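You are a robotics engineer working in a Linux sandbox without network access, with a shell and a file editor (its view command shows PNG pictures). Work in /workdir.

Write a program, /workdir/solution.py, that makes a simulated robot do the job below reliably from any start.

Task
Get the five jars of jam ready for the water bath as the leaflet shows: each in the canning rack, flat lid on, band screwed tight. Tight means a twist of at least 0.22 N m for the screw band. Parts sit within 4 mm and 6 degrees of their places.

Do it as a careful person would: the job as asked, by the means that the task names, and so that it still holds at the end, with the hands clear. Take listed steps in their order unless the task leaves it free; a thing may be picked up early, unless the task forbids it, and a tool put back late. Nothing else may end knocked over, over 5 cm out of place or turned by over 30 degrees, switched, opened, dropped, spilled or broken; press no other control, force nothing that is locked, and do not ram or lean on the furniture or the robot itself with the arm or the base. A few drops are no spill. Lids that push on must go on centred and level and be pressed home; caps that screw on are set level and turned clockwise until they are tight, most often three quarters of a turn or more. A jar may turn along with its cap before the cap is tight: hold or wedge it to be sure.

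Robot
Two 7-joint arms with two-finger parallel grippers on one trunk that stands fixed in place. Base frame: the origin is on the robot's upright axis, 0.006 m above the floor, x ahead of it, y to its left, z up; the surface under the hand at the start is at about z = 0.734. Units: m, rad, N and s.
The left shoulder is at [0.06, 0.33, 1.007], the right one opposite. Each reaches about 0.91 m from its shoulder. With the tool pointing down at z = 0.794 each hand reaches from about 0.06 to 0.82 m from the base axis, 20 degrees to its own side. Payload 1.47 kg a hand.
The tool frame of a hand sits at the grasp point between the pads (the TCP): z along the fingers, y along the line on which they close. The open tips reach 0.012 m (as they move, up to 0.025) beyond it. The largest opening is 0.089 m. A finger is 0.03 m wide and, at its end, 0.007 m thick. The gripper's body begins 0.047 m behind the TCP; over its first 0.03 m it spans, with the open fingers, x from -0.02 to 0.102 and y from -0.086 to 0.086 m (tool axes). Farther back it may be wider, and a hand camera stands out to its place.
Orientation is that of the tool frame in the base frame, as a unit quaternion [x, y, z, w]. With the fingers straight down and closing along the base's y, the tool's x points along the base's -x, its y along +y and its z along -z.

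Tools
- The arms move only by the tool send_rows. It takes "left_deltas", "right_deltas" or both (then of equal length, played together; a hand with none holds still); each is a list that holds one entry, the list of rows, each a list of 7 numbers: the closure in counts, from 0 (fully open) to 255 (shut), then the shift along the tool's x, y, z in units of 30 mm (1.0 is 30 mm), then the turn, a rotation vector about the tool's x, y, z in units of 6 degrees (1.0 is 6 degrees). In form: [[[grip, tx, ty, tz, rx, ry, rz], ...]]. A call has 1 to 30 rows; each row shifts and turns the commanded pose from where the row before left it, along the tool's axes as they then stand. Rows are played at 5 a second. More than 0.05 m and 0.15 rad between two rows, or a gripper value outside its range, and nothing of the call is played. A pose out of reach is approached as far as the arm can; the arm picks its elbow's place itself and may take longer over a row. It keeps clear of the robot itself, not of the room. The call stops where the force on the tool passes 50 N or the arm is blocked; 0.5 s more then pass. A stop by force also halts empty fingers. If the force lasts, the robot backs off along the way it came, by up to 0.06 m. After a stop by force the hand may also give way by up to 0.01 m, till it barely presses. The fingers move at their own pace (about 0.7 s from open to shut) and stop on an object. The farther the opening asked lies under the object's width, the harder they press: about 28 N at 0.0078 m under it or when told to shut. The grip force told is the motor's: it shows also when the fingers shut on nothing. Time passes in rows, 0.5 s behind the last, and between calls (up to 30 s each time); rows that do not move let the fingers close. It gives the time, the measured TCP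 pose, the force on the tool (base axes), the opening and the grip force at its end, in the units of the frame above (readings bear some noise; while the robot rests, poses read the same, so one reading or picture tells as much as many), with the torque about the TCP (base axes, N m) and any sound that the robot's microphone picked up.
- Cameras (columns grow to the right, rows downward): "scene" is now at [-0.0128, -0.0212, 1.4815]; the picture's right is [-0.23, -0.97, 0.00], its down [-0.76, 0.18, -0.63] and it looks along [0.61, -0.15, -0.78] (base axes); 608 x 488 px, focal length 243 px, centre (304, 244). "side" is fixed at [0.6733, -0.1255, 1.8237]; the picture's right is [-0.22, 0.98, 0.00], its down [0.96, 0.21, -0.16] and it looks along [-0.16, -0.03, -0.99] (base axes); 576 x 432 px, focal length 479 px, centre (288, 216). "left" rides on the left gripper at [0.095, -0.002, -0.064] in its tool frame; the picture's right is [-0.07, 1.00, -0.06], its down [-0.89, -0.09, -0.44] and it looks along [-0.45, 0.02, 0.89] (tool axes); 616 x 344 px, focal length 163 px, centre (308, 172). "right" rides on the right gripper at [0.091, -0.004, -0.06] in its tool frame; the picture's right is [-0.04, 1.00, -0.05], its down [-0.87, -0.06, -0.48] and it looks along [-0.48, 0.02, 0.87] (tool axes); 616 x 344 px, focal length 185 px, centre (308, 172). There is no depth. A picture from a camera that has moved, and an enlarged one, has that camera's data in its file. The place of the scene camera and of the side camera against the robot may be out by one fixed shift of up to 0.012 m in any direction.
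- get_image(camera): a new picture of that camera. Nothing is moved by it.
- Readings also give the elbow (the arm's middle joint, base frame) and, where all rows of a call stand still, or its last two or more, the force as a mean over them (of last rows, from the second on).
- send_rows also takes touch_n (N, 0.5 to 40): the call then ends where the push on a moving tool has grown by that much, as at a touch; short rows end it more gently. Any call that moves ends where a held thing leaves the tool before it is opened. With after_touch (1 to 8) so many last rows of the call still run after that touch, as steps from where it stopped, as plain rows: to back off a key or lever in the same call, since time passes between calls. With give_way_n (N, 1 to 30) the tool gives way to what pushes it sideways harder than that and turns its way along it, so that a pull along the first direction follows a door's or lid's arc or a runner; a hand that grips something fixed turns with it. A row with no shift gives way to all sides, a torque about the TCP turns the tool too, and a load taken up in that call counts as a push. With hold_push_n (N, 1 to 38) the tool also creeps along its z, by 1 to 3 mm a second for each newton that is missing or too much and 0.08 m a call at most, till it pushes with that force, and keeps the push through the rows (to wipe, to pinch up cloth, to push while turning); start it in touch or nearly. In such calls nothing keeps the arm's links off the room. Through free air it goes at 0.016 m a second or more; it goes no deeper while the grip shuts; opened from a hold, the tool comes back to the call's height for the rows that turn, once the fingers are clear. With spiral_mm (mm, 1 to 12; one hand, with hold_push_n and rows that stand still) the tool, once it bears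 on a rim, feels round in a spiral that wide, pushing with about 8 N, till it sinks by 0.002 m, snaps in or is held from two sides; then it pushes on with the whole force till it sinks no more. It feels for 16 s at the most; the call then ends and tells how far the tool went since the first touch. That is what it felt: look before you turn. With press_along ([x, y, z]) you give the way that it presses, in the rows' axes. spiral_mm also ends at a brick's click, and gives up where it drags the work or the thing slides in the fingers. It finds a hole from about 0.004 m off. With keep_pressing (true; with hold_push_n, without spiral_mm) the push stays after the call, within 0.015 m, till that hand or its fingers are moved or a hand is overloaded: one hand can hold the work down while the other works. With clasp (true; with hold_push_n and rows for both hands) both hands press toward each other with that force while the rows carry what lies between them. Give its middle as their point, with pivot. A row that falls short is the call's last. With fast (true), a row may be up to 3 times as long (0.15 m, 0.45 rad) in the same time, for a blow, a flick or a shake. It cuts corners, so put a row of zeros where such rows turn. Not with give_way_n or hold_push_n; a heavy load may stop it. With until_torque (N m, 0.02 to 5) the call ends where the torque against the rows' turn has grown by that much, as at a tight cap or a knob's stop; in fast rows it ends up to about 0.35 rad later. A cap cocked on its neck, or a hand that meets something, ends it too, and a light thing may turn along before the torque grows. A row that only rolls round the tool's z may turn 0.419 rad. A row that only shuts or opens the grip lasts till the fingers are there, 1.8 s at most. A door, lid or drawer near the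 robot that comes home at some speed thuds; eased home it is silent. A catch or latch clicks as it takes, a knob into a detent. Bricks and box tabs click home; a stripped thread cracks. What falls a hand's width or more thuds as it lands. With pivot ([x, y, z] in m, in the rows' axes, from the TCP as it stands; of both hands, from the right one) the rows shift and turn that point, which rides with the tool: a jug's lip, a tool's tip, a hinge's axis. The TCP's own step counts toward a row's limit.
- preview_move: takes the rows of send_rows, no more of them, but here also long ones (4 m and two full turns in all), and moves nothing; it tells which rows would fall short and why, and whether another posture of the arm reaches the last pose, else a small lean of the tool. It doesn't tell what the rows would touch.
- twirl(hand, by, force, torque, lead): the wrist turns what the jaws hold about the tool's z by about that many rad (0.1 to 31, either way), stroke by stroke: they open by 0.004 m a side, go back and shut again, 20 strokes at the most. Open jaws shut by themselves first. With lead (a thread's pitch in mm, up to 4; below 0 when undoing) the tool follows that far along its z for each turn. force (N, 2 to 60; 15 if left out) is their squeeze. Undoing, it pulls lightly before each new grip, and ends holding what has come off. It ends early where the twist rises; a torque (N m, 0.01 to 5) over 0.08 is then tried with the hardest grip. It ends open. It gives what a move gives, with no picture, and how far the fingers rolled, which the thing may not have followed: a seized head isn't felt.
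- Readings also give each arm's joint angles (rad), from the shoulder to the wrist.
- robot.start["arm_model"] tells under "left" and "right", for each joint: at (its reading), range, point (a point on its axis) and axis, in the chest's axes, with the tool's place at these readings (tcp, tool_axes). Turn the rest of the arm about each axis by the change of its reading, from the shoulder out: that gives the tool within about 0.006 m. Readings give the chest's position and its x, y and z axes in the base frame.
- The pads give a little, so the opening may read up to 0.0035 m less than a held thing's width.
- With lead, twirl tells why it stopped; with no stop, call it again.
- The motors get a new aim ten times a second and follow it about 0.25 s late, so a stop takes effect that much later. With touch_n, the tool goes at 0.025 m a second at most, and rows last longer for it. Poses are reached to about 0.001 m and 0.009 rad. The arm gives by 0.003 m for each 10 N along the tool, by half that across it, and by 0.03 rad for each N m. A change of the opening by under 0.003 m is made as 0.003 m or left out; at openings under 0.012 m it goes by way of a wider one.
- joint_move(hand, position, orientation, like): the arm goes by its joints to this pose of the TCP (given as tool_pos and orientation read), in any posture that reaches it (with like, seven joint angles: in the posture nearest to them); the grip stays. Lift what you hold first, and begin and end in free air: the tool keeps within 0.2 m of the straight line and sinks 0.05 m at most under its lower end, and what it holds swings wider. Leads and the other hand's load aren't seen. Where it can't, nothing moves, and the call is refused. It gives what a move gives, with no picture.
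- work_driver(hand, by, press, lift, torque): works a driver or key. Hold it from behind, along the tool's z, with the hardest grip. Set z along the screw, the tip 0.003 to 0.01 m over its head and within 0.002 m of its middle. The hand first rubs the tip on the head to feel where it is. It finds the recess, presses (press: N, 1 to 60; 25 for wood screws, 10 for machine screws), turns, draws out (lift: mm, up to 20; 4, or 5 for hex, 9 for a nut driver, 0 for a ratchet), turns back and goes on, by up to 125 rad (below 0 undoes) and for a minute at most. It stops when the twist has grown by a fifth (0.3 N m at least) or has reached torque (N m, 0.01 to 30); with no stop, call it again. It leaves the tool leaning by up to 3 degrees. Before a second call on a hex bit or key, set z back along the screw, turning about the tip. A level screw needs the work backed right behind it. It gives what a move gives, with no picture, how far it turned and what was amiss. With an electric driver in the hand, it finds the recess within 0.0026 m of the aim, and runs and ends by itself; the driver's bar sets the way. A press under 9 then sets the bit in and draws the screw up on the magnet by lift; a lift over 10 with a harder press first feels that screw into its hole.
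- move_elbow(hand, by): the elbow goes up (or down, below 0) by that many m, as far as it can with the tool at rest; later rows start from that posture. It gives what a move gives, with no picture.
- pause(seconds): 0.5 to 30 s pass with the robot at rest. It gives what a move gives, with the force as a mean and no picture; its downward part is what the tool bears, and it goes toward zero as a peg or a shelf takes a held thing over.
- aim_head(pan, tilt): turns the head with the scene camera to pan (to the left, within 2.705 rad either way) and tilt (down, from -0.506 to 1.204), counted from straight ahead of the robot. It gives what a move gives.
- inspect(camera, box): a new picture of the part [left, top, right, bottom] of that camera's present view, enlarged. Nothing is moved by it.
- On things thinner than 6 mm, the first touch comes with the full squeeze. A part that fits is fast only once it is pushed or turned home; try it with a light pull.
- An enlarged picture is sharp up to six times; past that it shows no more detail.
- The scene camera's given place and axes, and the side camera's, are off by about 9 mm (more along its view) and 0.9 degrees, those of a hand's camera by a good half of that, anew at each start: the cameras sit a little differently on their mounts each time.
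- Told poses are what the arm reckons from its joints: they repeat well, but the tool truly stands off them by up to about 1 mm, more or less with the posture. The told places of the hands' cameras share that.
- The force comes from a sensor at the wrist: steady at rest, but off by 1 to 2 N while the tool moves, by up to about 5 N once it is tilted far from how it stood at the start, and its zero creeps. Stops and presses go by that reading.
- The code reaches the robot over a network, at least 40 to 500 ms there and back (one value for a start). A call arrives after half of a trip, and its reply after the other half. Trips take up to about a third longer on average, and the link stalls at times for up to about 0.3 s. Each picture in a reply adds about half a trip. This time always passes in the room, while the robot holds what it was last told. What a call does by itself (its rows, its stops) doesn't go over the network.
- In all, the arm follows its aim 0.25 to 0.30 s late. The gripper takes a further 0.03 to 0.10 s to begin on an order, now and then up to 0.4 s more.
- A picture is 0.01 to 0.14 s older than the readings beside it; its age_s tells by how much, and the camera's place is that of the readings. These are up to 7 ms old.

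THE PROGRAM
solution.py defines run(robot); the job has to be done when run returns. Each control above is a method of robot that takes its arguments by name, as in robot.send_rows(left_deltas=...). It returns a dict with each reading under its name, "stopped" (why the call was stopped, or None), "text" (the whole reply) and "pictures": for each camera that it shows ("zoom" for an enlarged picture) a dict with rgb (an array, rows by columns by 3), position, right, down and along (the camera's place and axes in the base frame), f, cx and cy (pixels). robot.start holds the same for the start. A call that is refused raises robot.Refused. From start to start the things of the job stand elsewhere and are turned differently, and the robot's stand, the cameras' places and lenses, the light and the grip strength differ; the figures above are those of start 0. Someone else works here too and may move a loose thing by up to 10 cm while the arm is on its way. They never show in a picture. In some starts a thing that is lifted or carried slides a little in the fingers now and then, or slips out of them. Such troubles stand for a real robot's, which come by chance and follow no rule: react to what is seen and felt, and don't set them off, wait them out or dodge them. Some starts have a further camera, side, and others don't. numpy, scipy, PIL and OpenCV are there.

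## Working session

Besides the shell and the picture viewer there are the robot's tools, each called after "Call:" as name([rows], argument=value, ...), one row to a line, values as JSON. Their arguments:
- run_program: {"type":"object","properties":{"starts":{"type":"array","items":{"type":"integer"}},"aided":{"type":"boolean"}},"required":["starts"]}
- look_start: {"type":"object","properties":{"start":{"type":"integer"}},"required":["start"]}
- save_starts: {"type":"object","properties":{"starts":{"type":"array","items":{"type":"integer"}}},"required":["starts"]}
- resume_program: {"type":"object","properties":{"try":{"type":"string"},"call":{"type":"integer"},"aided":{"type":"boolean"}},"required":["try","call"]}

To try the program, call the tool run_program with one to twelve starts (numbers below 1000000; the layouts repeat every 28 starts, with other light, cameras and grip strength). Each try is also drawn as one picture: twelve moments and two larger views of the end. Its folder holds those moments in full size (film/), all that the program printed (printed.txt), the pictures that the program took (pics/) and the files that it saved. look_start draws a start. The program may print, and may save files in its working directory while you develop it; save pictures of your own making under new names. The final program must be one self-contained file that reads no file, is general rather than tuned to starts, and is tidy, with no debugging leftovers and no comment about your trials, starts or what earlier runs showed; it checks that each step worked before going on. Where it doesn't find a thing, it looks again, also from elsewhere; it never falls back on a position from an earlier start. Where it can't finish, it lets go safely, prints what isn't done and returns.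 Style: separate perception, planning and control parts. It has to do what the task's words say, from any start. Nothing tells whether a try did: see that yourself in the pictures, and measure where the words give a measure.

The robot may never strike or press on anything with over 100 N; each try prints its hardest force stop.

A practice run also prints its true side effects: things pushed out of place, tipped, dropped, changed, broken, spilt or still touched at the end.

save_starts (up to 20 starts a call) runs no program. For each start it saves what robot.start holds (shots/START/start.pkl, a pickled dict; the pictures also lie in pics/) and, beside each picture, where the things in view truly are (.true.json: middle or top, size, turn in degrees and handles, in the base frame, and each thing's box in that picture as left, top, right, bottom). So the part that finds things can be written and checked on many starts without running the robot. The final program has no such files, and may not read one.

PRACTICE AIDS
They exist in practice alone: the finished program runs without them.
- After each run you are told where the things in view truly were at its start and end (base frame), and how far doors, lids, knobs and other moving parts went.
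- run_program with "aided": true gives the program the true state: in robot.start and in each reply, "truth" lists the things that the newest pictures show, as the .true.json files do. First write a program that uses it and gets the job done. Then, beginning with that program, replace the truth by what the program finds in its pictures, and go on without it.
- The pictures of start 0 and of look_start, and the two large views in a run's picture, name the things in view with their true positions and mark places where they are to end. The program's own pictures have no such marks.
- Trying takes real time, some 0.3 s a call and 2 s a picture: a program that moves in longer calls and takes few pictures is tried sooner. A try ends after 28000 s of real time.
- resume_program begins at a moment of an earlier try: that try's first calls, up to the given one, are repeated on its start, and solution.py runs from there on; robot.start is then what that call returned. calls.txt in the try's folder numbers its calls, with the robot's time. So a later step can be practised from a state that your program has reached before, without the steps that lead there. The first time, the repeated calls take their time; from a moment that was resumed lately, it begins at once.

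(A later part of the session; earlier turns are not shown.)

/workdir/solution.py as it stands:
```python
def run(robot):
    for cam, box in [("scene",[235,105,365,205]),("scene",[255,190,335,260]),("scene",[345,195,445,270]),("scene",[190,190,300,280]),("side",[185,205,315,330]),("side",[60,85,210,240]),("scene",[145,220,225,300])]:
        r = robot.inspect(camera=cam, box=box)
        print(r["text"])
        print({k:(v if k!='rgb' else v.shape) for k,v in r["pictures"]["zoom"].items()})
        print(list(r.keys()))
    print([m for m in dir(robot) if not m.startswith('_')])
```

View /workdir/runs/004_start1/pics/001_zoom.png

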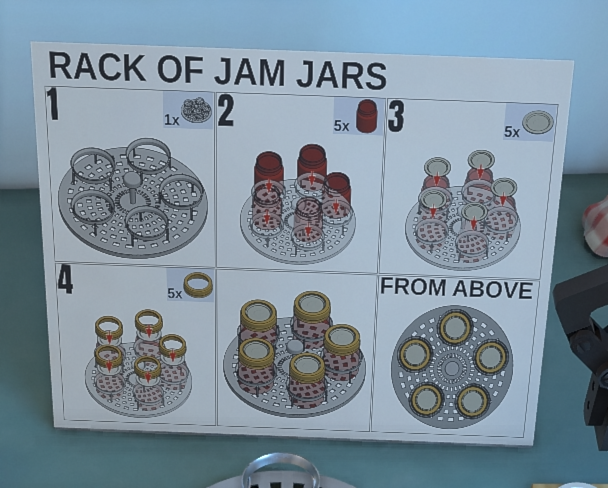

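View /workdir/runs/004_start1/pics/002_zoom.png

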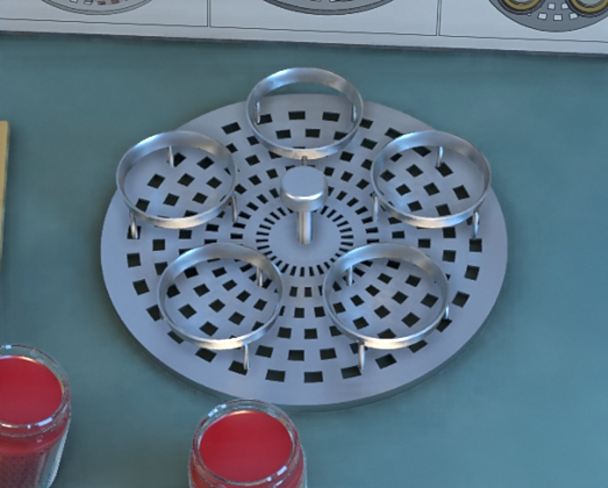

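View /workdir/runs/004_start1/pics/003_zoom.png

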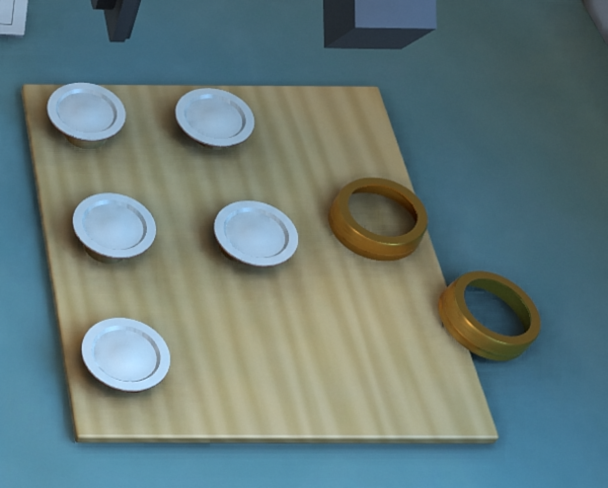

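View /workdir/runs/004_start1/pics/004_zoom.png

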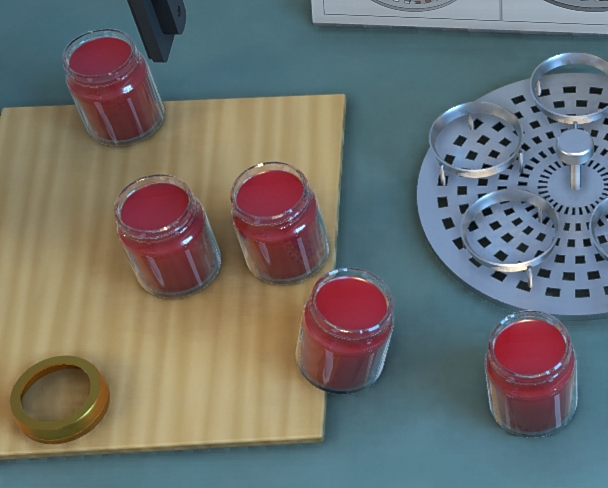

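View /workdir/runs/004_start1/pics/005_zoom.png

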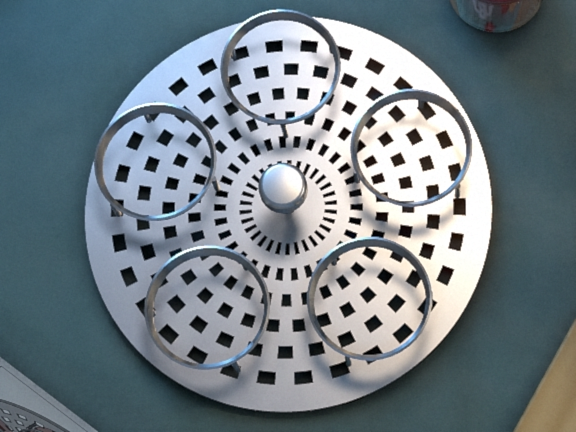

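View /workdir/runs/004_start1/pics/006_zoom.png

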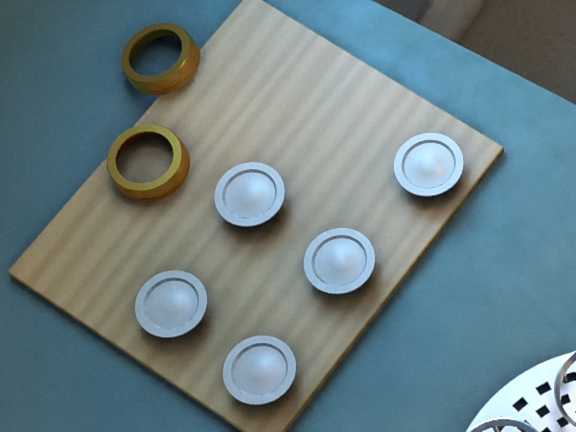

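View /workdir/runs/004_start1/film.png

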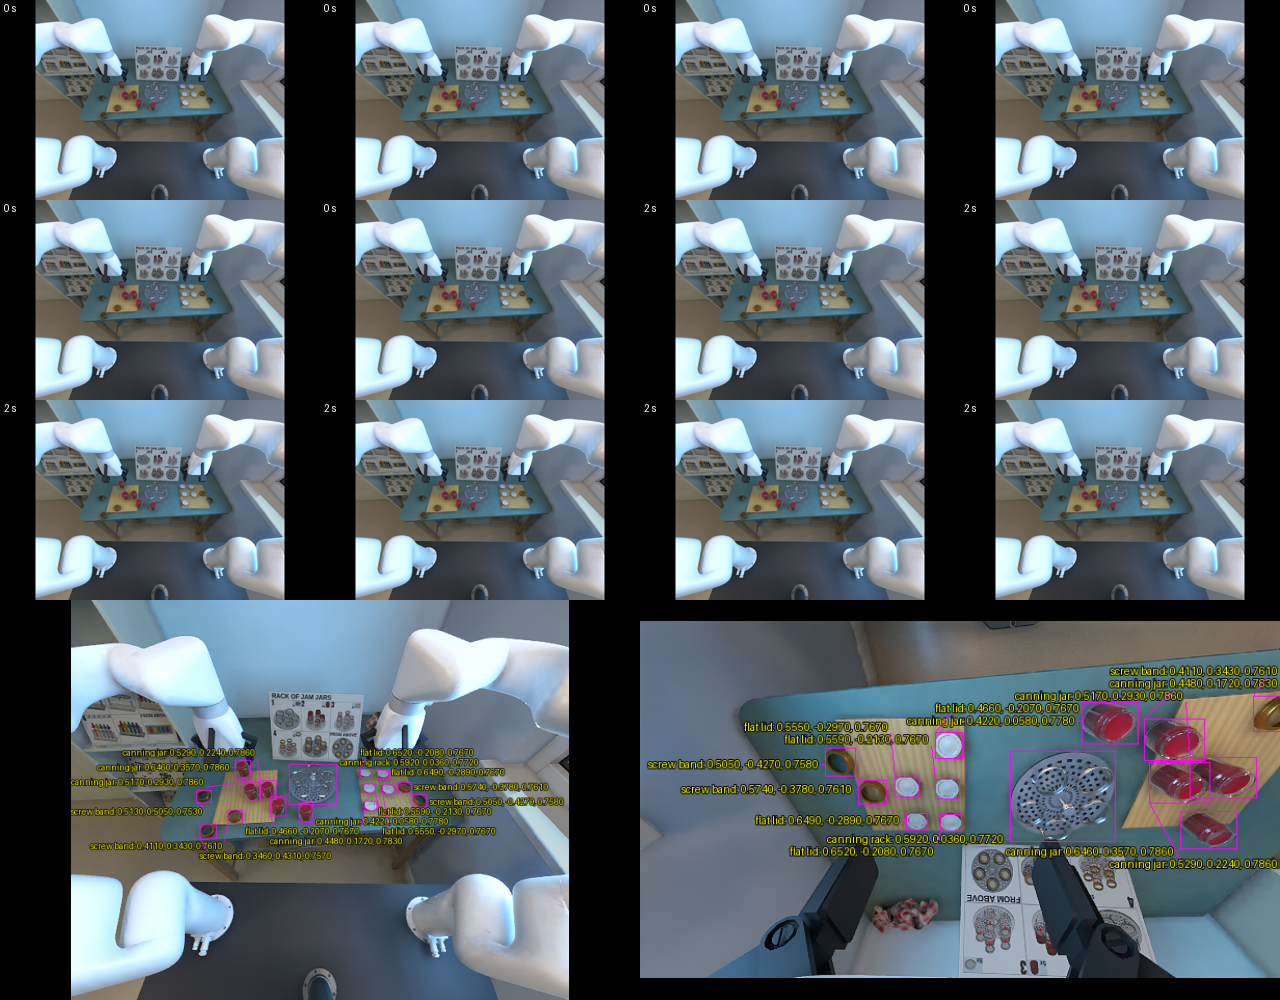

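```bash
cd /workdir && cat > tab.py <<'EOF'
import json,glob,pickle,numpy as np
for s in range(18):
    things={}
    for f in glob.glob(f'shots/{s}/pics/*.true.json'):
        for t in json.load(open(f))['things']:
            things[(t['name'],tuple(t['centre']))]=t
    d=pickle.load(open(f'shots/{s}/start.pkl','rb'))
    print('== start',s,'L',d['left_tool_pos'],'R',d['right_tool_pos'],'head',d['head pan, tilt'],{c:(p['f'],p['rgb'].shape[:2]) for c,p in d['pictures'].items()})
    by={}
    for (n,c),t in things.items(): by.setdefault(n,[]).append(t)
    for n,ts in by.items():
        print(' ',n[-4:],ts[0]['size'],' '.join('(%.2f %.2f %.3f%s)'%(*t['centre'][:2],t['foot_top_z'][0],(' T%d'%t['tilt'] if t['tilt'] else '')) for t in ts), ts[0]['yaw'] if len(ts)==1 else '')
EOF
python3 tab.py
```

```text
== start 0 L [0.4628, 0.0073, 1.0558] R [0.4384, -0.4284, 1.0702] head [-0.234, 0.89] {'scene': (243.1, (488, 608)), 'right': (184.8, (344, 616)), 'left': (163.2, (344, 616)), 'side': (478.7, (432, 576))}
  rack [0.219, 0.219, 0.053] (0.60 -0.20 0.734) -87.0
   jar [0.055, 0.055, 0.065] (0.79 0.16 0.732 T10) (0.63 0.00 0.742) (0.60 0.11 0.742) (0.71 0.10 0.742) (0.44 -0.10 0.734) 
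   lid [0.049, 0.049, 0.004] (0.64 -0.41 0.754) (0.64 -0.50 0.754) (0.54 -0.41 0.754) (0.54 -0.50 0.754) (0.45 -0.41 0.754) 
  band [0.056, 0.056, 0.015] (0.66 0.22 0.742) (0.52 0.21 0.742) (0.48 0.09 0.733 T13) (0.56 -0.60 0.742) (0.42 -0.57 0.742) 
== start 1 L [0.43, 0.2596, 1.0505] R [0.4255, -0.1821, 1.0698] head [0.012, 0.946] {'scene': (249.2, (488, 608)), 'right': (197.1, (344, 616)), 'left': (190.3, (344, 616)), 'side': (579.1, (432, 576))}
  rack [0.217, 0.217, 0.052] (0.59 0.04 0.746) -89.0
   jar [0.054, 0.054, 0.064] (0.65 0.36 0.754) (0.53 0.22 0.754) (0.52 0.29 0.754) (0.42 0.06 0.746) (0.45 0.17 0.742 T15) 
   lid [0.049, 0.049, 0.004] (0.65 -0.21 0.765) (0.65 -0.29 0.765) (0.56 -0.21 0.765) (0.56 -0.30 0.765) (0.47 -0.21 0.765) 
  band [0.055, 0.055, 0.015] (0.51 0.51 0.746) (0.41 0.34 0.754) (0.35 0.43 0.744 T9) (0.51 -0.43 0.744 T10) (0.57 -0.38 0.753) 
== start 2 L [0.3686, 0.1323, 1.0849] R [0.413, -0.2097, 1.0938] head [-0.066, 0.913] {'scene': (254.2, (488, 608)), 'right': (175.2, (344, 616)), 'left': (197.0, (344, 616)), 'side': (558.4, (432, 576))}
  rack [0.216, 0.216, 0.052] (0.61 -0.03 0.747) -90.0
   jar [0.054, 0.054, 0.064] (0.70 0.39 0.755) (0.62 0.14 0.747) (0.59 0.31 0.755) (0.46 0.08 0.747) (0.44 -0.10 0.747) 
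   lid [0.049, 0.049, 0.004] (0.66 -0.22 0.766) (0.66 -0.31 0.766) (0.57 -0.21 0.766) (0.55 -0.30 0.766) (0.47 -0.20 0.766) 
  band [0.055, 0.055, 0.014] (0.70 0.52 0.747) (0.46 0.21 0.747 T13) (0.81 0.31 0.747) (0.51 -0.38 0.755) (0.44 -0.33 0.755) 
== start 3 L [0.4685, 0.2565, 0.9892] R [0.4318, -0.1659, 1.0058] head [-0.066, 0.951] {'scene': (296.7, (488, 608)), 'right': (194.8, (344, 616)), 'left': (196.3, (344, 616)), 'side': (593.5, (432, 576))}
  rack [0.217, 0.217, 0.052] (0.62 -0.07 0.739) -96.0
   jar [0.054, 0.054, 0.064] (0.53 0.19 0.746) (0.74 0.20 0.735 T17) (0.60 0.23 0.746) (0.40 0.18 0.739) (0.52 0.12 0.746) 
   lid [0.049, 0.049, 0.004] (0.69 -0.30 0.758) (0.68 -0.40 0.758) (0.61 -0.29 0.758) (0.58 -0.37 0.758) (0.52 -0.27 0.758) 
  band [0.055, 0.055, 0.015] (0.47 0.41 0.739) (0.42 0.31 0.739) (0.58 0.34 0.746) (0.42 -0.35 0.739) (0.46 -0.16 0.739) 
== start 4 L [0.4422, 0.137, 1.0025] R [0.4615, -0.2785, 0.9883] head [-0.188, 0.937] {'scene': (253.5, (488, 608)), 'right': (174.0, (344, 616)), 'left': (202.8, (344, 616)), 'side': (475.8, (432, 576))}
  rack [0.208, 0.208, 0.05] (0.55 -0.20 0.739) -85.0
   jar [0.052, 0.052, 0.061] (0.66 0.18 0.747) (0.39 -0.09 0.739) (0.53 0.13 0.747) (0.41 0.02 0.747) (0.61 0.35 0.739) 
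   lid [0.047, 0.047, 0.004] (0.59 -0.39 0.758) (0.58 -0.48 0.758) (0.51 -0.37 0.758) (0.48 -0.46 0.758) (0.41 -0.35 0.758) 
  band [0.053, 0.053, 0.014] (0.63 0.09 0.747) (0.43 0.26 0.747) (0.40 0.14 0.747) (0.35 -0.49 0.747) (0.36 -0.23 0.739) 
== start 5 L [0.3704, 0.1273, 1.0735] R [0.4543, -0.2216, 1.034] head [-0.175, 0.927] {'scene': (312.3, (488, 608)), 'right': (183.4, (344, 616)), 'left': (185.0, (344, 616)), 'side': (593.5, (432, 576))}
  rack [0.241, 0.241, 0.058] (0.58 -0.11 0.744) -103.0
   jar [0.06, 0.06, 0.071] (0.68 0.09 0.752) (0.42 -0.06 0.744) (0.55 0.19 0.752) (0.56 0.10 0.752) (0.43 0.11 0.752) 
   lid [0.054, 0.054, 0.004] (0.61 -0.32 0.764) (0.60 -0.40 0.764) (0.51 -0.31 0.764) (0.50 -0.40 0.764) (0.42 -0.31 0.764) 
  band [0.061, 0.061, 0.016] (0.51 0.30 0.752) (0.68 0.32 0.742 T12) (0.46 0.20 0.752) (0.53 -0.54 0.742 T11) (0.34 -0.30 0.737 T16) 
== start 6 L [0.359, 0.1565, 1.0952] R [0.4181, -0.1976, 1.0748] head [0.0, 0.897] {'scene': (274.4, (488, 608)), 'right': (166.4, (344, 616)), 'left': (167.2, (344, 616)), 'side': (454.3, (432, 576))}
  rack [0.24, 0.24, 0.058] (0.64 -0.01 0.748) -95.0
   jar [0.06, 0.06, 0.071] (0.75 0.28 0.748) (0.66 0.22 0.756) (0.57 0.31 0.756) (0.48 0.09 0.748) (0.47 -0.06 0.748) 
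   lid [0.054, 0.054, 0.004] (0.73 -0.21 0.767) (0.73 -0.30 0.767) (0.64 -0.22 0.767) (0.64 -0.32 0.767) (0.55 -0.23 0.767) 
  band [0.061, 0.061, 0.016] (0.56 0.20 0.756) (0.44 0.30 0.756) (0.56 0.51 0.748) (0.62 -0.46 0.747 T11) (0.72 -0.39 0.756) 
== start 7 L [0.4663, 0.2604, 1.0282] R [0.4282, -0.1747, 1.0649] head [0.066, 0.757] {'scene': (254.7, (488, 608)), 'right': (177.6, (344, 616)), 'left': (191.6, (344, 616)), 'side': (485.3, (432, 576))}
  rack [0.237, 0.237, 0.057] (0.56 0.06 0.731) -71.0
   jar [0.059, 0.059, 0.07] (0.58 0.58 0.731) (0.41 0.01 0.731) (0.56 0.34 0.739) (0.52 0.23 0.739) (0.45 0.29 0.739) 
   lid [0.053, 0.053, 0.004] (0.61 -0.19 0.750) (0.62 -0.27 0.750) (0.52 -0.19 0.750) (0.52 -0.28 0.750) (0.42 -0.19 0.750) 
  band [0.06, 0.06, 0.016] (0.57 0.49 0.730 T9) (0.66 0.29 0.739) (0.39 0.16 0.731) (0.59 -0.39 0.738) (0.41 -0.31 0.738) 
== start 8 L [0.3971, 0.2373, 1.0493] R [0.4445, -0.13, 0.9964] head [0.136, 0.981] {'scene': (259.3, (488, 608)), 'right': (189.1, (344, 616)), 'left': (172.5, (344, 616)), 'side': (593.5, (432, 576))}
  rack [0.229, 0.229, 0.055] (0.46 0.07 0.736) -91.0
   jar [0.057, 0.057, 0.067] (0.37 0.48 0.744) (0.69 0.38 0.736) (0.44 0.41 0.744) (0.42 0.34 0.744) (0.28 0.07 0.736) 
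   lid [0.052, 0.052, 0.004] (0.52 -0.12 0.756) (0.54 -0.21 0.756) (0.43 -0.12 0.756) (0.44 -0.22 0.756) (0.34 -0.14 0.756) 
  band [0.058, 0.058, 0.015] (0.29 0.18 0.736) (0.31 0.45 0.744) (0.52 0.52 0.744) (0.57 -0.27 0.744) (0.54 -0.41 0.736) 
== start 9 L [0.4303, 0.1728, 1.0163] R [0.4309, -0.1688, 1.0175] head [-0.002, 1.002] {'scene': (283.6, (488, 608)), 'right': (164.4, (344, 616)), 'left': (164.5, (344, 616)), 'side': (452.0, (432, 576))}
  rack [0.218, 0.218, 0.052] (0.49 0.02 0.735) -76.0
   jar [0.054, 0.054, 0.064] (0.33 0.29 0.743) (0.31 0.08 0.735) (0.44 0.29 0.743) (0.32 0.17 0.732 T17) (0.55 0.30 0.743) 
   lid [0.049, 0.049, 0.004] (0.57 -0.20 0.755) (0.58 -0.27 0.755) (0.47 -0.20 0.755) (0.48 -0.28 0.755) (0.38 -0.21 0.755) 
  band [0.055, 0.055, 0.015] (0.46 0.22 0.743) (0.41 0.47 0.735) (0.52 0.41 0.743) (0.66 -0.33 0.735) (0.61 -0.53 0.735) 
== start 10 L [0.4863, 0.2031, 0.9916] R [0.5358, -0.3224, 1.0076] head [-0.005, 0.99] {'scene': (242.2, (488, 608)), 'right': (205.9, (344, 616)), 'left': (170.9, (344, 616)), 'side': (503.8, (432, 576))}
  rack [0.217, 0.217, 0.052] (0.62 -0.08 0.735) -99.0
   jar [0.054, 0.054, 0.064] (0.80 0.26 0.735) (0.42 0.10 0.743) (0.53 0.22 0.743) (0.62 0.12 0.743) (0.44 -0.00 0.735) 
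   lid [0.049, 0.049, 0.004] (0.69 -0.30 0.754) (0.69 -0.38 0.754) (0.60 -0.30 0.754) (0.60 -0.38 0.754) (0.51 -0.30 0.754) 
  band [0.055, 0.055, 0.015] (0.50 0.37 0.735) (0.44 0.34 0.735 T12) (0.40 0.20 0.733 T11) (0.57 -0.50 0.742) (0.46 -0.15 0.735) 
== start 11 L [0.434, 0.1607, 1.0425] R [0.4342, -0.1595, 1.0556] head [0.024, 0.878] {'scene': (312.9, (488, 608)), 'right': (185.5, (344, 616)), 'left': (194.3, (344, 616)), 'side': (369.1, (432, 576))}
  rack [0.234, 0.234, 0.056] (0.62 0.04 0.747) -94.0
   jar [0.058, 0.058, 0.069] (0.73 0.34 0.744 T10) (0.46 0.02 0.747) (0.57 0.34 0.754) (0.50 0.20 0.745 T10) (0.41 0.14 0.747) 
   lid [0.053, 0.053, 0.004] (0.69 -0.17 0.767) (0.70 -0.26 0.767) (0.60 -0.18 0.767) (0.61 -0.27 0.767) (0.52 -0.18 0.767) 
  band [0.06, 0.06, 0.016] (0.62 0.21 0.745 T8) (0.42 0.31 0.745 T9) (0.65 0.48 0.754) (0.63 -0.41 0.745 T10) (0.49 -0.27 0.755) 
== start 12 L [0.4626, 0.0035, 1.0731] R [0.4118, -0.3969, 1.0802] head [-0.304, 0.986] {'scene': (254.9, (488, 608)), 'right': (183.4, (344, 616)), 'left': (197.6, (344, 616)), 'side': (499.5, (432, 576))}
  rack [0.221, 0.221, 0.053] (0.51 -0.21 0.733) -82.0
   jar [0.055, 0.055, 0.065] (0.52 0.01 0.741) (0.43 0.05 0.741) (0.52 0.14 0.741) (0.59 0.21 0.741) (0.38 -0.12 0.733) 
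   lid [0.05, 0.05, 0.004] (0.55 -0.41 0.752) (0.56 -0.49 0.752) (0.46 -0.41 0.752) (0.46 -0.50 0.752) (0.37 -0.41 0.752) 
  band [0.056, 0.056, 0.015] (0.35 0.14 0.733) (0.49 0.26 0.741) (0.62 -0.03 0.732 T12) (0.56 -0.57 0.741) (0.36 -0.61 0.741) 
== start 13 L [0.4608, 0.0343, 0.9896] R [0.3893, -0.2501, 1.0615] head [-0.14, 0.909] {'scene': (284.6, (488, 608)), 'right': (194.7, (344, 616)), 'left': (204.6, (344, 616)), 'side': (389.8, (432, 576))}
  rack [0.208, 0.208, 0.05] (0.60 -0.18 0.740) -109.0
   jar [0.052, 0.052, 0.061] (0.70 0.14 0.748) (0.70 0.20 0.748) (0.62 0.13 0.748) (0.69 0.06 0.748) (0.43 -0.17 0.740) 
   lid [0.047, 0.047, 0.004] (0.64 -0.41 0.759) (0.63 -0.49 0.759) (0.54 -0.40 0.759) (0.53 -0.48 0.759) (0.43 -0.39 0.759) 
  band [0.053, 0.053, 0.014] (0.61 0.22 0.748) (0.49 0.30 0.740) (0.44 0.00 0.740) (0.41 -0.25 0.740) (0.41 -0.47 0.748) 
== start 14 L [0.4587, 0.2256, 0.975] R [0.4455, -0.1252, 0.9806] head [0.003, 0.913] {'scene': (231.6, (488, 608)), 'right': (173.2, (344, 616)), 'left': (185.4, (344, 616)), 'side': (470.5, (432, 576))}
  rack [0.233, 0.233, 0.056] (0.57 -0.07 0.736) -109.0
   jar [0.058, 0.058, 0.069] (0.72 0.22 0.744) (0.42 0.06 0.736) (0.58 0.27 0.744) (0.63 0.14 0.744) (0.44 0.18 0.744) 
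   lid [0.052, 0.052, 0.004] (0.60 -0.27 0.757) (0.60 -0.34 0.757) (0.52 -0.25 0.757) (0.51 -0.34 0.757) (0.43 -0.25 0.757) 
  band [0.059, 0.059, 0.016] (0.66 0.36 0.744) (0.51 0.46 0.737) (0.45 0.28 0.744) (0.54 -0.48 0.736 T10) (0.41 -0.09 0.737) 
== start 15 L [0.3926, 0.2447, 1.0938] R [0.3827, -0.0849, 1.0715] head [0.093, 0.913] {'scene': (271.3, (488, 608)), 'right': (179.3, (344, 616)), 'left': (174.2, (344, 616)), 'side': (422.2, (432, 576))}
  rack [0.241, 0.241, 0.058] (0.63 0.04 0.747) -97.0
   jar [0.06, 0.06, 0.071] (0.78 0.38 0.743 T14) (0.59 0.23 0.745 T9) (0.62 0.40 0.755) (0.46 0.12 0.747) (0.54 0.25 0.755) 
   lid [0.054, 0.054, 0.004] (0.67 -0.17 0.767) (0.68 -0.26 0.767) (0.57 -0.18 0.767) (0.58 -0.26 0.767) (0.48 -0.18 0.767) 
  band [0.061, 0.061, 0.016] (0.61 0.52 0.755) (0.46 0.40 0.755) (0.70 0.31 0.755) (0.43 -0.32 0.739 T20) (0.46 -0.04 0.747) 
== start 16 L [0.5059, 0.0994, 0.9882] R [0.5067, -0.2694, 1.012] head [-0.086, 0.956] {'scene': (300.7, (488, 608)), 'right': (183.0, (344, 616)), 'left': (166.7, (344, 616)), 'side': (421.9, (432, 576))}
  rack [0.228, 0.228, 0.055] (0.51 -0.11 0.739) -81.0
   jar [0.057, 0.057, 0.067] (0.41 0.21 0.747) (0.78 0.20 0.739) (0.52 0.18 0.747) (0.32 -0.04 0.739) (0.41 0.38 0.739) 
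   lid [0.051, 0.051, 0.004] (0.54 -0.31 0.758) (0.54 -0.39 0.758) (0.45 -0.30 0.758) (0.45 -0.39 0.758) (0.36 -0.30 0.758) 
  band [0.058, 0.058, 0.015] (0.61 0.21 0.747) (0.34 0.06 0.739) (0.43 0.29 0.747) (0.33 -0.43 0.746) (0.54 -0.64 0.739) 
== start 17 L [0.3904, 0.2508, 1.0805] R [0.4524, -0.0977, 1.0366] head [0.12, 0.953] {'scene': (250.3, (488, 608)), 'right': (193.7, (344, 616)), 'left': (171.1, (344, 616)), 'side': (593.5, (432, 576))}
  rack [0.23, 0.23, 0.056] (0.55 0.09 0.733) -83.0
   jar [0.058, 0.058, 0.068] (0.61 0.33 0.741) (0.55 0.50 0.741) (0.49 0.36 0.741) (0.59 0.26 0.741) (0.39 0.32 0.741) 
   lid [0.052, 0.052, 0.004] (0.65 -0.15 0.754) (0.62 -0.23 0.754) (0.56 -0.13 0.754) (0.54 -0.21 0.754) (0.47 -0.10 0.754) 
  band [0.059, 0.059, 0.015] (0.45 0.49 0.731 T11) (0.44 0.59 0.733) (0.38 0.05 0.733) (0.36 -0.14 0.733) (0.60 -0.44 0.733) 
```

```bash
cd /workdir && cat > mont.py <<'EOF'
import pickle,numpy as np,cv2
ims=[]
for s in range(2,18):
    d=pickle.load(open(f'shots/{s}/start.pkl','rb'))
    im=d['pictures']['scene']['rgb'][90:340,100:500].copy()
    cv2.putText(im,str(s),(5,20),0,0.7,(255,255,0),2)
    ims.append(im)
M=np.vstack([np.hstack(ims[i:i+4]) for i in range(0,16,4)])
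cv2.imwrite('pics/m.png',M[:,:,::-1])
EOF
python3 mont.py
```

```text
(no output)
```

View /workdir/pics/m.png

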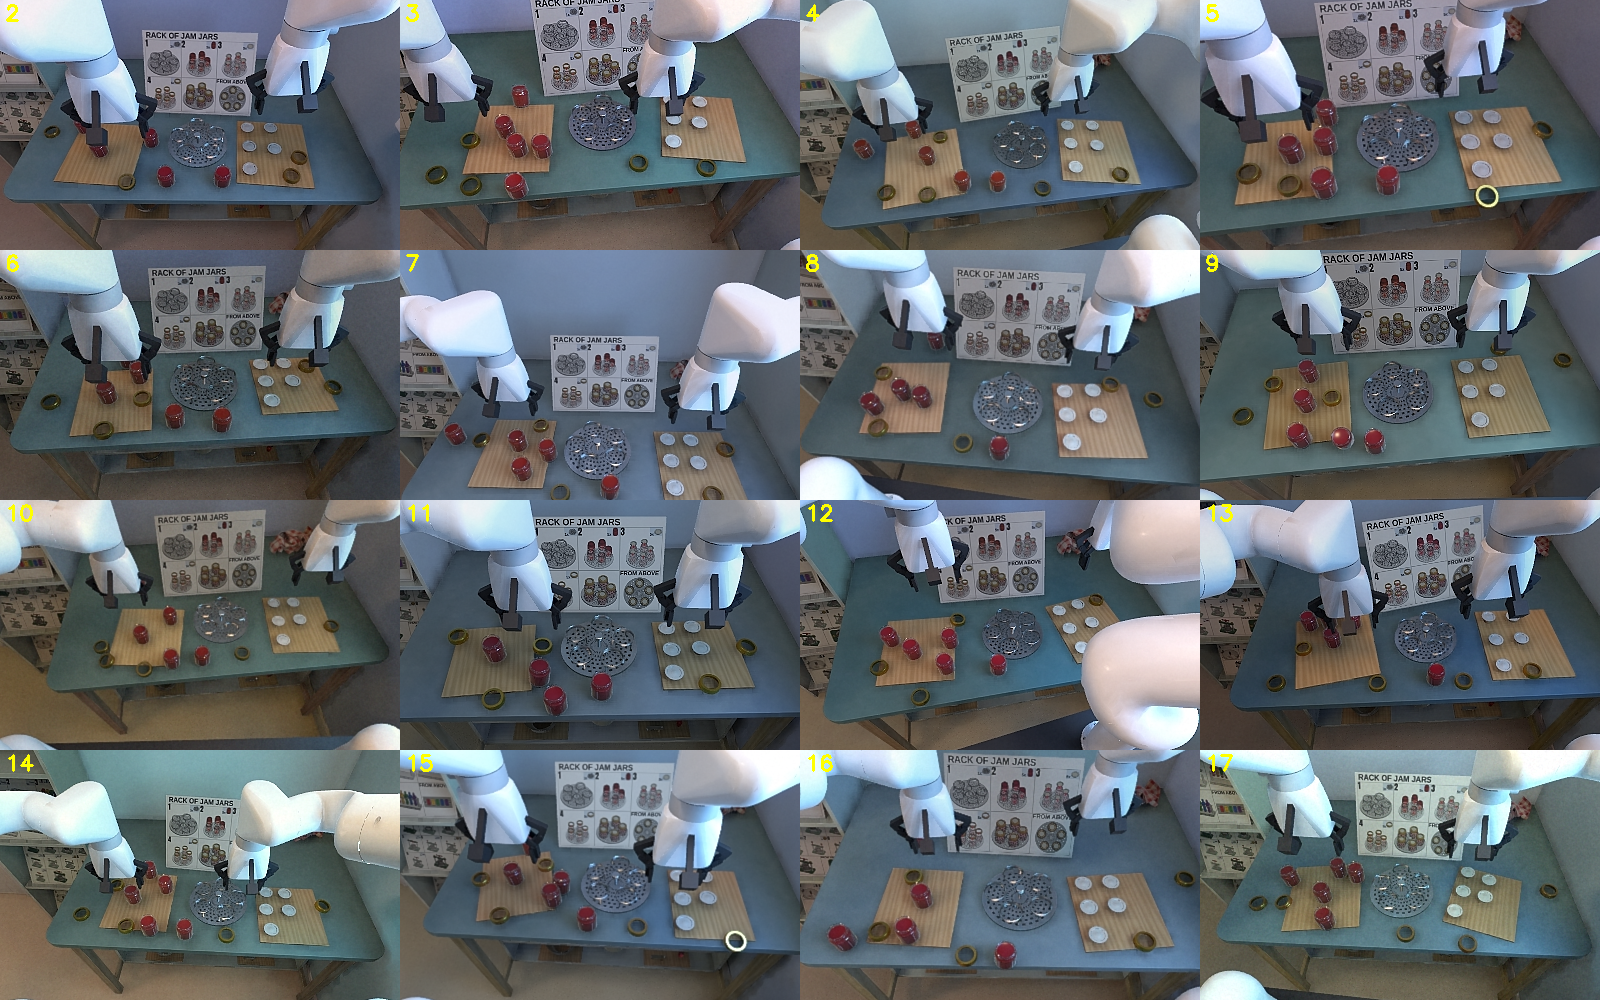

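```bash
mkdir -p /workdir/dev && cd /workdir && cat > dev/base.py <<'EOF'
import time, pickle
import numpy as np
from scipy.spatial.transform import Rotation as Rot

def down(yaw, pitch=0.0):
    R = Rot.from_euler('z', yaw).as_matrix() @ np.diag([-1., 1., -1.])
    return R @ Rot.from_euler('y', pitch).as_matrix()

class Bot:
    def __init__(s, robot):
        s.r = robot; s.st = dict(robot.start); s.grip = {'left': 0, 'right': 0}; s.log=[]
    def up(s, rep):
        s.st.update(rep); return rep
    def pose(s, h):
        return np.array(s.st[h+'_tool_pos']), Rot.from_quat(s.st[h+'_orientation']).as_matrix()
    def rows(s, h, rows, **kw):
        t=time.time()
        rep = s.up(s.r.send_rows(**{h+'_deltas': [[[float(x) for x in r] for r in rows]]}, **kw))
        s.show(h, rep, 'n=%d %s real %.1f'%(len(rows),kw,time.time()-t))
        return rep
    def show(s,h,rep,tag=''):
        std=('stopped','text','truth','pictures','time','chest position','chest axes','head pan, tilt')
        extra={k:v for k,v in rep.items() if k not in std and not k.startswith('left_') and not k.startswith('right_')}
        print(h[0], tag, 't',rep.get('time'), rep.get(h+'_tool_pos'), 'F',rep.get(h+'_contact_force'), 'T',rep.get(h+'_torque'), 'o',rep.get(h+'_opening'), rep.get(h+'_grip_force'), 'q7',rep.get(h+'_joint angles')[6], 'STOP:'+rep['stopped'] if rep['stopped'] else '', extra or '')
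    def move(s, h, p, R=None, step=0.04, astep=0.14, **kw):
        p0, R0 = s.pose(h)
        if R is None: R = R0
        p = np.array(p, float)
        rv = Rot.from_matrix(R0.T @ R).as_rotvec()
        n = int(max(1, np.ceil(np.linalg.norm(p-p0)/step), np.ceil(np.linalg.norm(rv)/astep)))
        rows = []
        for i in range(n):
            Ri = R0 @ Rot.from_rotvec(rv*i/n).as_matrix()
            rows.append([s.grip[h], *(Ri.T@(p-p0)/n/0.03), *(rv/n/np.radians(6))])
        for i in range(0, n, 30):
            rep = s.rows(h, rows[i:i+30], **kw)
            if rep['stopped']: break
        p1,R1=s.pose(h)
        print('     err mm', np.round((p1-p)*1000,1), 'deg', np.round(np.degrees(Rot.from_matrix(R1@R.T).as_rotvec()),2))
        return rep
    def setgrip(s, h, g, n=1):
        s.grip[h] = g
        return s.rows(h, [[g,0,0,0,0,0,0]]*n)
    def pic(s, cam, box=None, tag=''):
        t=time.time()
        rep = s.r.get_image(camera=cam) if box is None else s.r.inspect(camera=cam, box=[int(b) for b in box])
        p = list(rep['pictures'].values())[0]
        s.log.append(dict(cam=cam, pic=p, box=box, tag=tag, st={k:v for k,v in s.st.items() if k not in('pictures','truth')}, truth=rep.get('truth')))
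        print('pic',cam,box,'real %.1f'%(time.time()-t))
        return rep
    def save(s):
        pickle.dump(s.log, open('log.pkl','wb'))
EOF
cat > dev/e1.py <<'EOF'

def run(robot):
    b = Bot(robot)
    print(robot.start['truth'][:2])
    T = robot.start['truth']
    rack = [t for t in T if t['name']=='canning rack'][0]
    c = np.array(rack['centre'])
    r=b.move('right', [0.35,-0.45,1.0], down(0))
    print(r['text']); print(list(r.keys()), list(r['pictures'].keys()))
    b.move('left', c+[0,0,0.15], down(0))
    r=b.pic('left'); print(r['text'], list(r.keys()))
    b.pic('left',[208,116,408,228])
    for yaw in (-0.8,-1.6,-2.4):
        b.move('left', c+[0,0,0.15], down(yaw))
        print(b.st['left_joint angles'], b.st['left_elbow'])
        b.pic('left')
    b.pic('scene')
    b.pic('side')
    for g in (50,100,150,200,255,0):
        b.setgrip('left', g)
    b.save()
EOF
cat dev/base.py dev/e1.py > solution.py
```

```text
(no output)
```

Call:
run_program(starts=[1], aided=true)

```text
start 1: the program ran to its end; ended at 22 s after 18 calls; force stops 0; side effects: none; picture: runs/005_start1/film.png
truly, at the start (base frame, m): canning rack middle [0.592, 0.036, 0.772], turned -89.0 degrees; canning jar middle [0.646, 0.357, 0.786], turned 42.0 degrees; flat lid middle [0.652, -0.208, 0.767], turned 78.0 degrees; canning jar middle [0.529, 0.224, 0.786], turned -161.0 degrees; flat lid middle [0.649, -0.289, 0.767], turned -99.0 degrees; canning jar middle [0.517, 0.293, 0.786], turned 138.0 degrees; flat lid middle [0.559, -0.213, 0.767], turned -62.0 degrees; canning jar middle [0.422, 0.058, 0.778], turned -65.0 degrees; flat lid middle [0.555, -0.297, 0.767], turned -76.0 degrees; canning jar middle [0.448, 0.172, 0.783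], turned -130.0 degrees; flat lid middle [0.466, -0.207, 0.767], turned -125.0 degrees; screw band middle [0.513, 0.505, 0.753], turned -97.0 degrees; screw band middle [0.411, 0.343, 0.761], turned -126.0 degrees; screw band middle [0.346, 0.431, 0.757], turned 16.0 degrees; screw band middle [0.505, -0.427, 0.758], turned 38.0 degrees; screw band middle [0.574, -0.378, 0.761], turned 62.0 degrees
truly, at the end (base frame, m): canning rack middle [0.592, 0.036, 0.772], turned -89.0 degrees; canning jar middle [0.646, 0.357, 0.786], turned 42.0 degrees; flat lid middle [0.652, -0.208, 0.767], turned 78.0 degrees; canning jar middle [0.529, 0.224, 0.786], turned -161.0 degrees; flat lid middle [0.649, -0.289, 0.767], turned -99.0 degrees; canning jar middle [0.517, 0.293, 0.786], turned 138.0 degrees; flat lid middle [0.559, -0.213, 0.767], turned -62.0 degrees; canning jar middle [0.422, 0.058, 0.778], turned -65.0 degrees; flat lid middle [0.555, -0.297, 0.767], turned -76.0 degrees; canning jar middle [0.448, 0.172, 0.783], turned -130.0 degrees; flat lid middle [0.466, -0.207, 0.767], turned -125.0 degrees; screw band middle [0.513, 0.505, 0.753], turned -97.0 degrees; screw band middle [0.411, 0.343, 0.761], turned -126.0 degrees; screw band middle [0.346, 0.431, 0.757], turned 16.0 degrees; screw band middle [0.505, -0.427, 0.758], turned 38.0 degrees; screw band middle [0.574, -0.378, 0.761], turned 62.0 degrees
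', 'taken', 'truth', 'pictures']
pic left [208, 116, 408, 228] real 0.5
l n=6 {} real 1.4 t 9.6 [0.5908, 0.0338, 0.9223] F [0.0, 0.0, 0.2] T [0.01, 0.0, 0.0] o 0.0889 0.0 q7 -3.056  {"left joints allow a turn about the tool's z of": [0.0, -6.283]}
     err mm [-1.2 -2.2  0.3] deg [ 0.06 -0.15 -0.21]
[-0.204, 0.764, 1.04, 1.454, -0.668, 1.304, -3.056] [0.2861, 0.3311, 1.2001]
pic left None real 0.5
l n=6 {} real 0.7 t 11.3 [0.5915, 0.0354, 0.9212] F [0.1, -0.1, -0.1] T [0.01, 0.02, 0.0] o 0.0889 0.0 q7 -3.061  {'left hand out of reach, approached as far as the arm can': 'row 3 (row 3: joint 7 at its end (1 is at the shoulder); short by 0.0 m and 0.122 rad)', "left joints allow a turn about the tool's z of": [0.0, -6.109]}
     err mm [-0.5 -0.6 -0.8] deg [-0.17 -0.16 31.42]
[-0.297, 1.436, 1.852, 1.396, -1.484, 1.866, -3.061] [0.351, 0.3659, 1.0611]
pic left None real 0.5
l n=10 {} real 0.9 t 13.4 [0.5926, 0.0368, 0.9215] F [-0.3, 0.0, 0.3] T [0.0, -0.04, 0.01] o 0.0889 0.1 q7 -3.065  {'left hand out of reach, approached as far as the arm can': 'row 1 (row 1: joint 7 at its end (1 is at the shoulder); short by 0.0 m and 0.14 rad)', "left joints allow a turn about the tool's z of": [0.0, -6.109]}
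     err mm [ 0.6  0.8 -0.5] deg [-1.200e-01 -4.000e-02  7.725e+01]
[-0.291, 1.457, 1.876, 1.395, -1.511, 1.888, -3.065] [0.3519, 0.365, 1.0561]
pic left None real 0.4
pic scene None real 0.5
pic side None real 0.5
l n=1 {} real 0.7 t 15.6 [0.5925, 0.0367, 0.9214] F [0.1, 0.0, 0.0] T [0.0, 0.01, 0.0] o 0.072 0.1 q7 -3.063  {"left joints allow a turn about the tool's z of": [0.0, -6.109]}
l n=1 {} real 0.7 t 17.0 [0.5925, 0.0367, 0.9214] F [0.2, 0.1, -0.1] T [-0.02, 0.03, 0.0] o 0.054 0.0 q7 -3.063  {"left joints allow a turn about the tool's z of": [0.0, -6.109]}
l n=1 {} real 0.6 t 18.1 [0.5925, 0.0367, 0.9214] F [0.0, 0.1, 0.2] T [-0.02, 0.01, 0.0] o 0.0367 0.1 q7 -3.063  {"left joints allow a turn about the tool's z of": [0.0, -6.109]}
l n=1 {} real 0.6 t 19.3 [0.5925, 0.0367, 0.9214] F [-0.1, -0.2, -0.1] T [0.01, -0.01, 0.0] o 0.0187 0.0 q7 -3.063  {"left joints allow a turn about the tool's z of": [0.0, -6.109]}
l n=1 {} real 0.9 t 20.6 [0.5925, 0.0367, 0.9214] F [0.0, -0.1, 0.3] T [0.01, 0.0, 0.0] o 0.0 22.3 q7 -3.063  {"left joints allow a turn about the tool's z of": [0.0, -6.109]}
l n=1 {} real 0.9 t 22.2 [0.5925, 0.0367, 0.9214] F [0.0, -0.3, -0.1] T [0.03, 0.0, 0.0] o 0.0889 0.1 q7 -3.063  {"left joints allow a turn about the tool's z of": [0.0, -6.109]}
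```

```bash
cd /workdir; head -c 4500 runs/005_start1/printed.txt; ls runs/005_start1 runs/005_start1/pics
```

```text
[{'name': 'canning rack', 'centre': [0.592, 0.036, 0.772], 'size': [0.217, 0.217, 0.052], 'yaw': -89.0, 'tilt': 0, 'foot_top_z': [0.746, 0.798]}, {'name': 'canning jar', 'centre': [0.646, 0.357, 0.786], 'size': [0.054, 0.054, 0.064], 'yaw': 42.0, 'tilt': 0, 'foot_top_z': [0.754, 0.818]}]
r n=8 {} real 1.7 t 3.0 [0.3509, -0.4493, 1.0006] F [0.0, 0.2, 0.0] T [-0.02, -0.01, -0.01] o 0.0889 0.0 q7 -2.909  {"right joints allow a turn about the tool's z of": [6.283, -0.873]}
     err mm [0.9 0.7 0.6] deg [0.   0.   0.11]
time: 3.0
left_tool_pos: [0.43, 0.2597, 1.0505]
left_orientation: [0.0, 1.0, 0.0, 0.0]
left_contact_force: [0.1, 0.0, 0.1]
left_torque: [-0.01, 0.02, 0.0]
left_opening: 0.0889
left_grip_force: 0.0
left_joint angles: [1.232, -0.56, -0.812, 2.131, -0.4, 1.431, -2.58]
left_elbow: [0.054, 0.461, 1.2739]
right_tool_pos: [0.3509, -0.4493, 1.0006]
right_orientation: [-0.001, 1.0, 0.0, 0.0]
right_contact_force: [0.0, 0.2, 0.0]
right_torque: [-0.02, -0.01, -0.01]
right_opening: 0.0889
right_grip_force: 0.0
right_joint angles: [0.745, -0.929, -0.817, 2.407, -0.627, 1.492, -2.909]
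right_elbow: [-0.0709, -0.503, 1.2111]
right joints allow a turn about the tool's z of: [6.283, -0.873]
chest position: [-0.0, -0.0001, 1.007]
chest axes: [[1.0, 0.0, 0.0], [0.0, 1.0, 0.0], [0.0, 0.0, 1.0]]
head pan, tilt: [0.012, 0.946]
['stopped', 'text', 'time', 'left_tool_pos', 'left_orientation', 'left_contact_force', 'left_torque', 'left_opening', 'left_grip_force', 'left_joint angles', 'left_elbow', 'right_tool_pos', 'right_orientation', 'right_contact_force', 'right_torque', 'right_opening', 'right_grip_force', 'right_joint angles', 'right_elbow', "right joints allow a turn about the tool's z of", 'chest position', 'chest axes', 'head pan, tilt', 'truth', 'pictures'] []
l n=8 {} real 1.7 t 6.2 [0.5921, 0.0363, 0.9223] F [0.2, -0.3, -0.2] T [0.03, 0.03, 0.0] o 0.0889 0.1 q7 -2.937  {"left joints allow a turn about the tool's z of": [0.175, -6.283]}
     err mm [0.1 0.3 0.3] deg [0. 0. 0.]
pic left None real 0.6
taken ['stopped', 'text', 'taken', 'truth', 'pictures']
pic left [208, 116, 408, 228] real 0.5
l n=6 {} real 1.4 t 9.6 [0.5908, 0.0338, 0.9223] F [0.0, 0.0, 0.2] T [0.01, 0.0, 0.0] o 0.0889 0.0 q7 -3.056  {"left joints allow a turn about the tool's z of": [0.0, -6.283]}
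     err mm [-1.2 -2.2  0.3] deg [ 0.06 -0.15 -0.21]
[-0.204, 0.764, 1.04, 1.454, -0.668, 1.304, -3.056] [0.2861, 0.3311, 1.2001]
pic left None real 0.5
l n=6 {} real 0.7 t 11.3 [0.5915, 0.0354, 0.9212] F [0.1, -0.1, -0.1] T [0.01, 0.02, 0.0] o 0.0889 0.0 q7 -3.061  {'left hand out of reach, approached as far as the arm can': 'row 3 (row 3: joint 7 at its end (1 is at the shoulder); short by 0.0 m and 0.122 rad)', "left joints allow a turn about the tool's z of": [0.0, -6.109]}
     err mm [-0.5 -0.6 -0.8] deg [-0.17 -0.16 31.42]
[-0.297, 1.436, 1.852, 1.396, -1.484, 1.866, -3.061] [0.351, 0.3659, 1.0611]
pic left None real 0.5
l n=10 {} real 0.9 t 13.4 [0.5926, 0.0368, 0.9215] F [-0.3, 0.0, 0.3] T [0.0, -0.04, 0.01] o 0.0889 0.1 q7 -3.065  {'left hand out of reach, approached as far as the arm can': 'row 1 (row 1: joint 7 at its end (1 is at the shoulder); short by 0.0 m and 0.14 rad)', "left joints allow a turn about the tool's z of": [0.0, -6.109]}
     err mm [ 0.6  0.8 -0.5] deg [-1.200e-01 -4.000e-02  7.725e+01]
[-0.291, 1.457, 1.876, 1.395, -1.511, 1.888, -3.065] [0.3519, 0.365, 1.0561]
pic left None real 0.4
pic scene None real 0.5
pic side None real 0.5
l n=1 {} real 0.7 t 15.6 [0.5925, 0.0367, 0.9214] F [0.1, 0.0, 0.0] T [0.0, 0.01, 0.0] o 0.072 0.1 q7 -3.063  {"left joints allow a turn about the tool's z of": [0.0, -6.109]}
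l n=1 {} real 0.7 t 17.0 [0.5925, 0.0367, 0.9214] F [0.2, 0.1, -0.1] T [-0.02, 0.03, 0.0] o 0.054 0.0 q7 -3.063  {"left joints allow a turn about the tool's z of": [0.0, -6.109]}
l n=1 {} real 0.6 t 18.1 [0.5925, 0.0367, 0.9214] F [0.0, 0.1, 0.2] T [-0.02, 0.01, 0.0] o 0.0367 0.1 q7 -3.063  {"left joints allow a turn about the tool's z of": [0.0, -6.109]}
l n=1 {} real 0.6 t 19.3 [0.5925, 0.0367, 0.9214] F [-0.1, -0.2, -0.1] T [0.01, -0.01, 0.0] o 0.0187 0.0 q7 -3.063  {"left joints allow a turn about the tool's z of": [0.0, -6.109]}
l n=1 {} real 0.9 t 20.6 [0.5925, 0.0367, 0.9214] F [0.0, -0.1, 0.3] T [0.01, 0.0, 0.0] o 0.0 22.3 q7 -3.063  {"left joints allow a turn about the tool's z of": [0.0, -6.109]}
l n=1 {} real 0.9 t 22.2 [0.5925, 0.0367, 0.9214] F [0.0, -0.3, -0.1] T [0.03, 0.0, 0.0] o 0.0889 0.1 q7 -3.063  {"left jointsruns/005_start1:
calls.txt
film
film.png
log.pkl
pics
printed.txt
solution.py

runs/005_start1/pics:
000_left.json
000_left.png
000_right.json
000_right.png
000_scene.json
000_scene.png
000_side.json
000_side.png
004_left.json
004_left.png
005_zoom.json
005_zoom.png
007_left.json
007_left.png
010_left.json
010_left.png
012_left.json
012_left.png
013_scene.json
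013_scene.png
014_side.json
014_side.png
```

```bash
cd /workdir && cat > m.py <<'EOF'
import sys,cv2,numpy as np
# usage: m.py cols scale files...
cols=int(sys.argv[1]); sc=float(sys.argv[2]); fs=sys.argv[3:]
ims=[cv2.imread(f) for f in fs]
H=max(i.shape[0] for i in ims); W=max(i.shape[1] for i in ims)
out=[]
for f,i in zip(fs,ims):
    o=np.zeros((H,W,3),np.uint8); o[:i.shape[0],:i.shape[1]]=i
    o=cv2.resize(o,None,fx=sc,fy=sc,interpolation=cv2.INTER_AREA if sc<1 else cv2.INTER_CUBIC)
    cv2.putText(o,f.split('/')[-1][:-4],(3,12),0,0.4,(0,255,255),1)
    out.append(o)
while len(out)%cols: out.append(np.zeros_like(out[0]))
cv2.imwrite('/workdir/pics/m.png',np.vstack([np.hstack(out[i:i+cols]) for i in range(0,len(out),cols)]))
EOF
cd runs/005_start1/pics; python3 /workdir/m.py 2 1 004_left.png 005_zoom.png 007_left.png 010_left.png 013_scene.png 014_side.png
```

```text
(no output)
```

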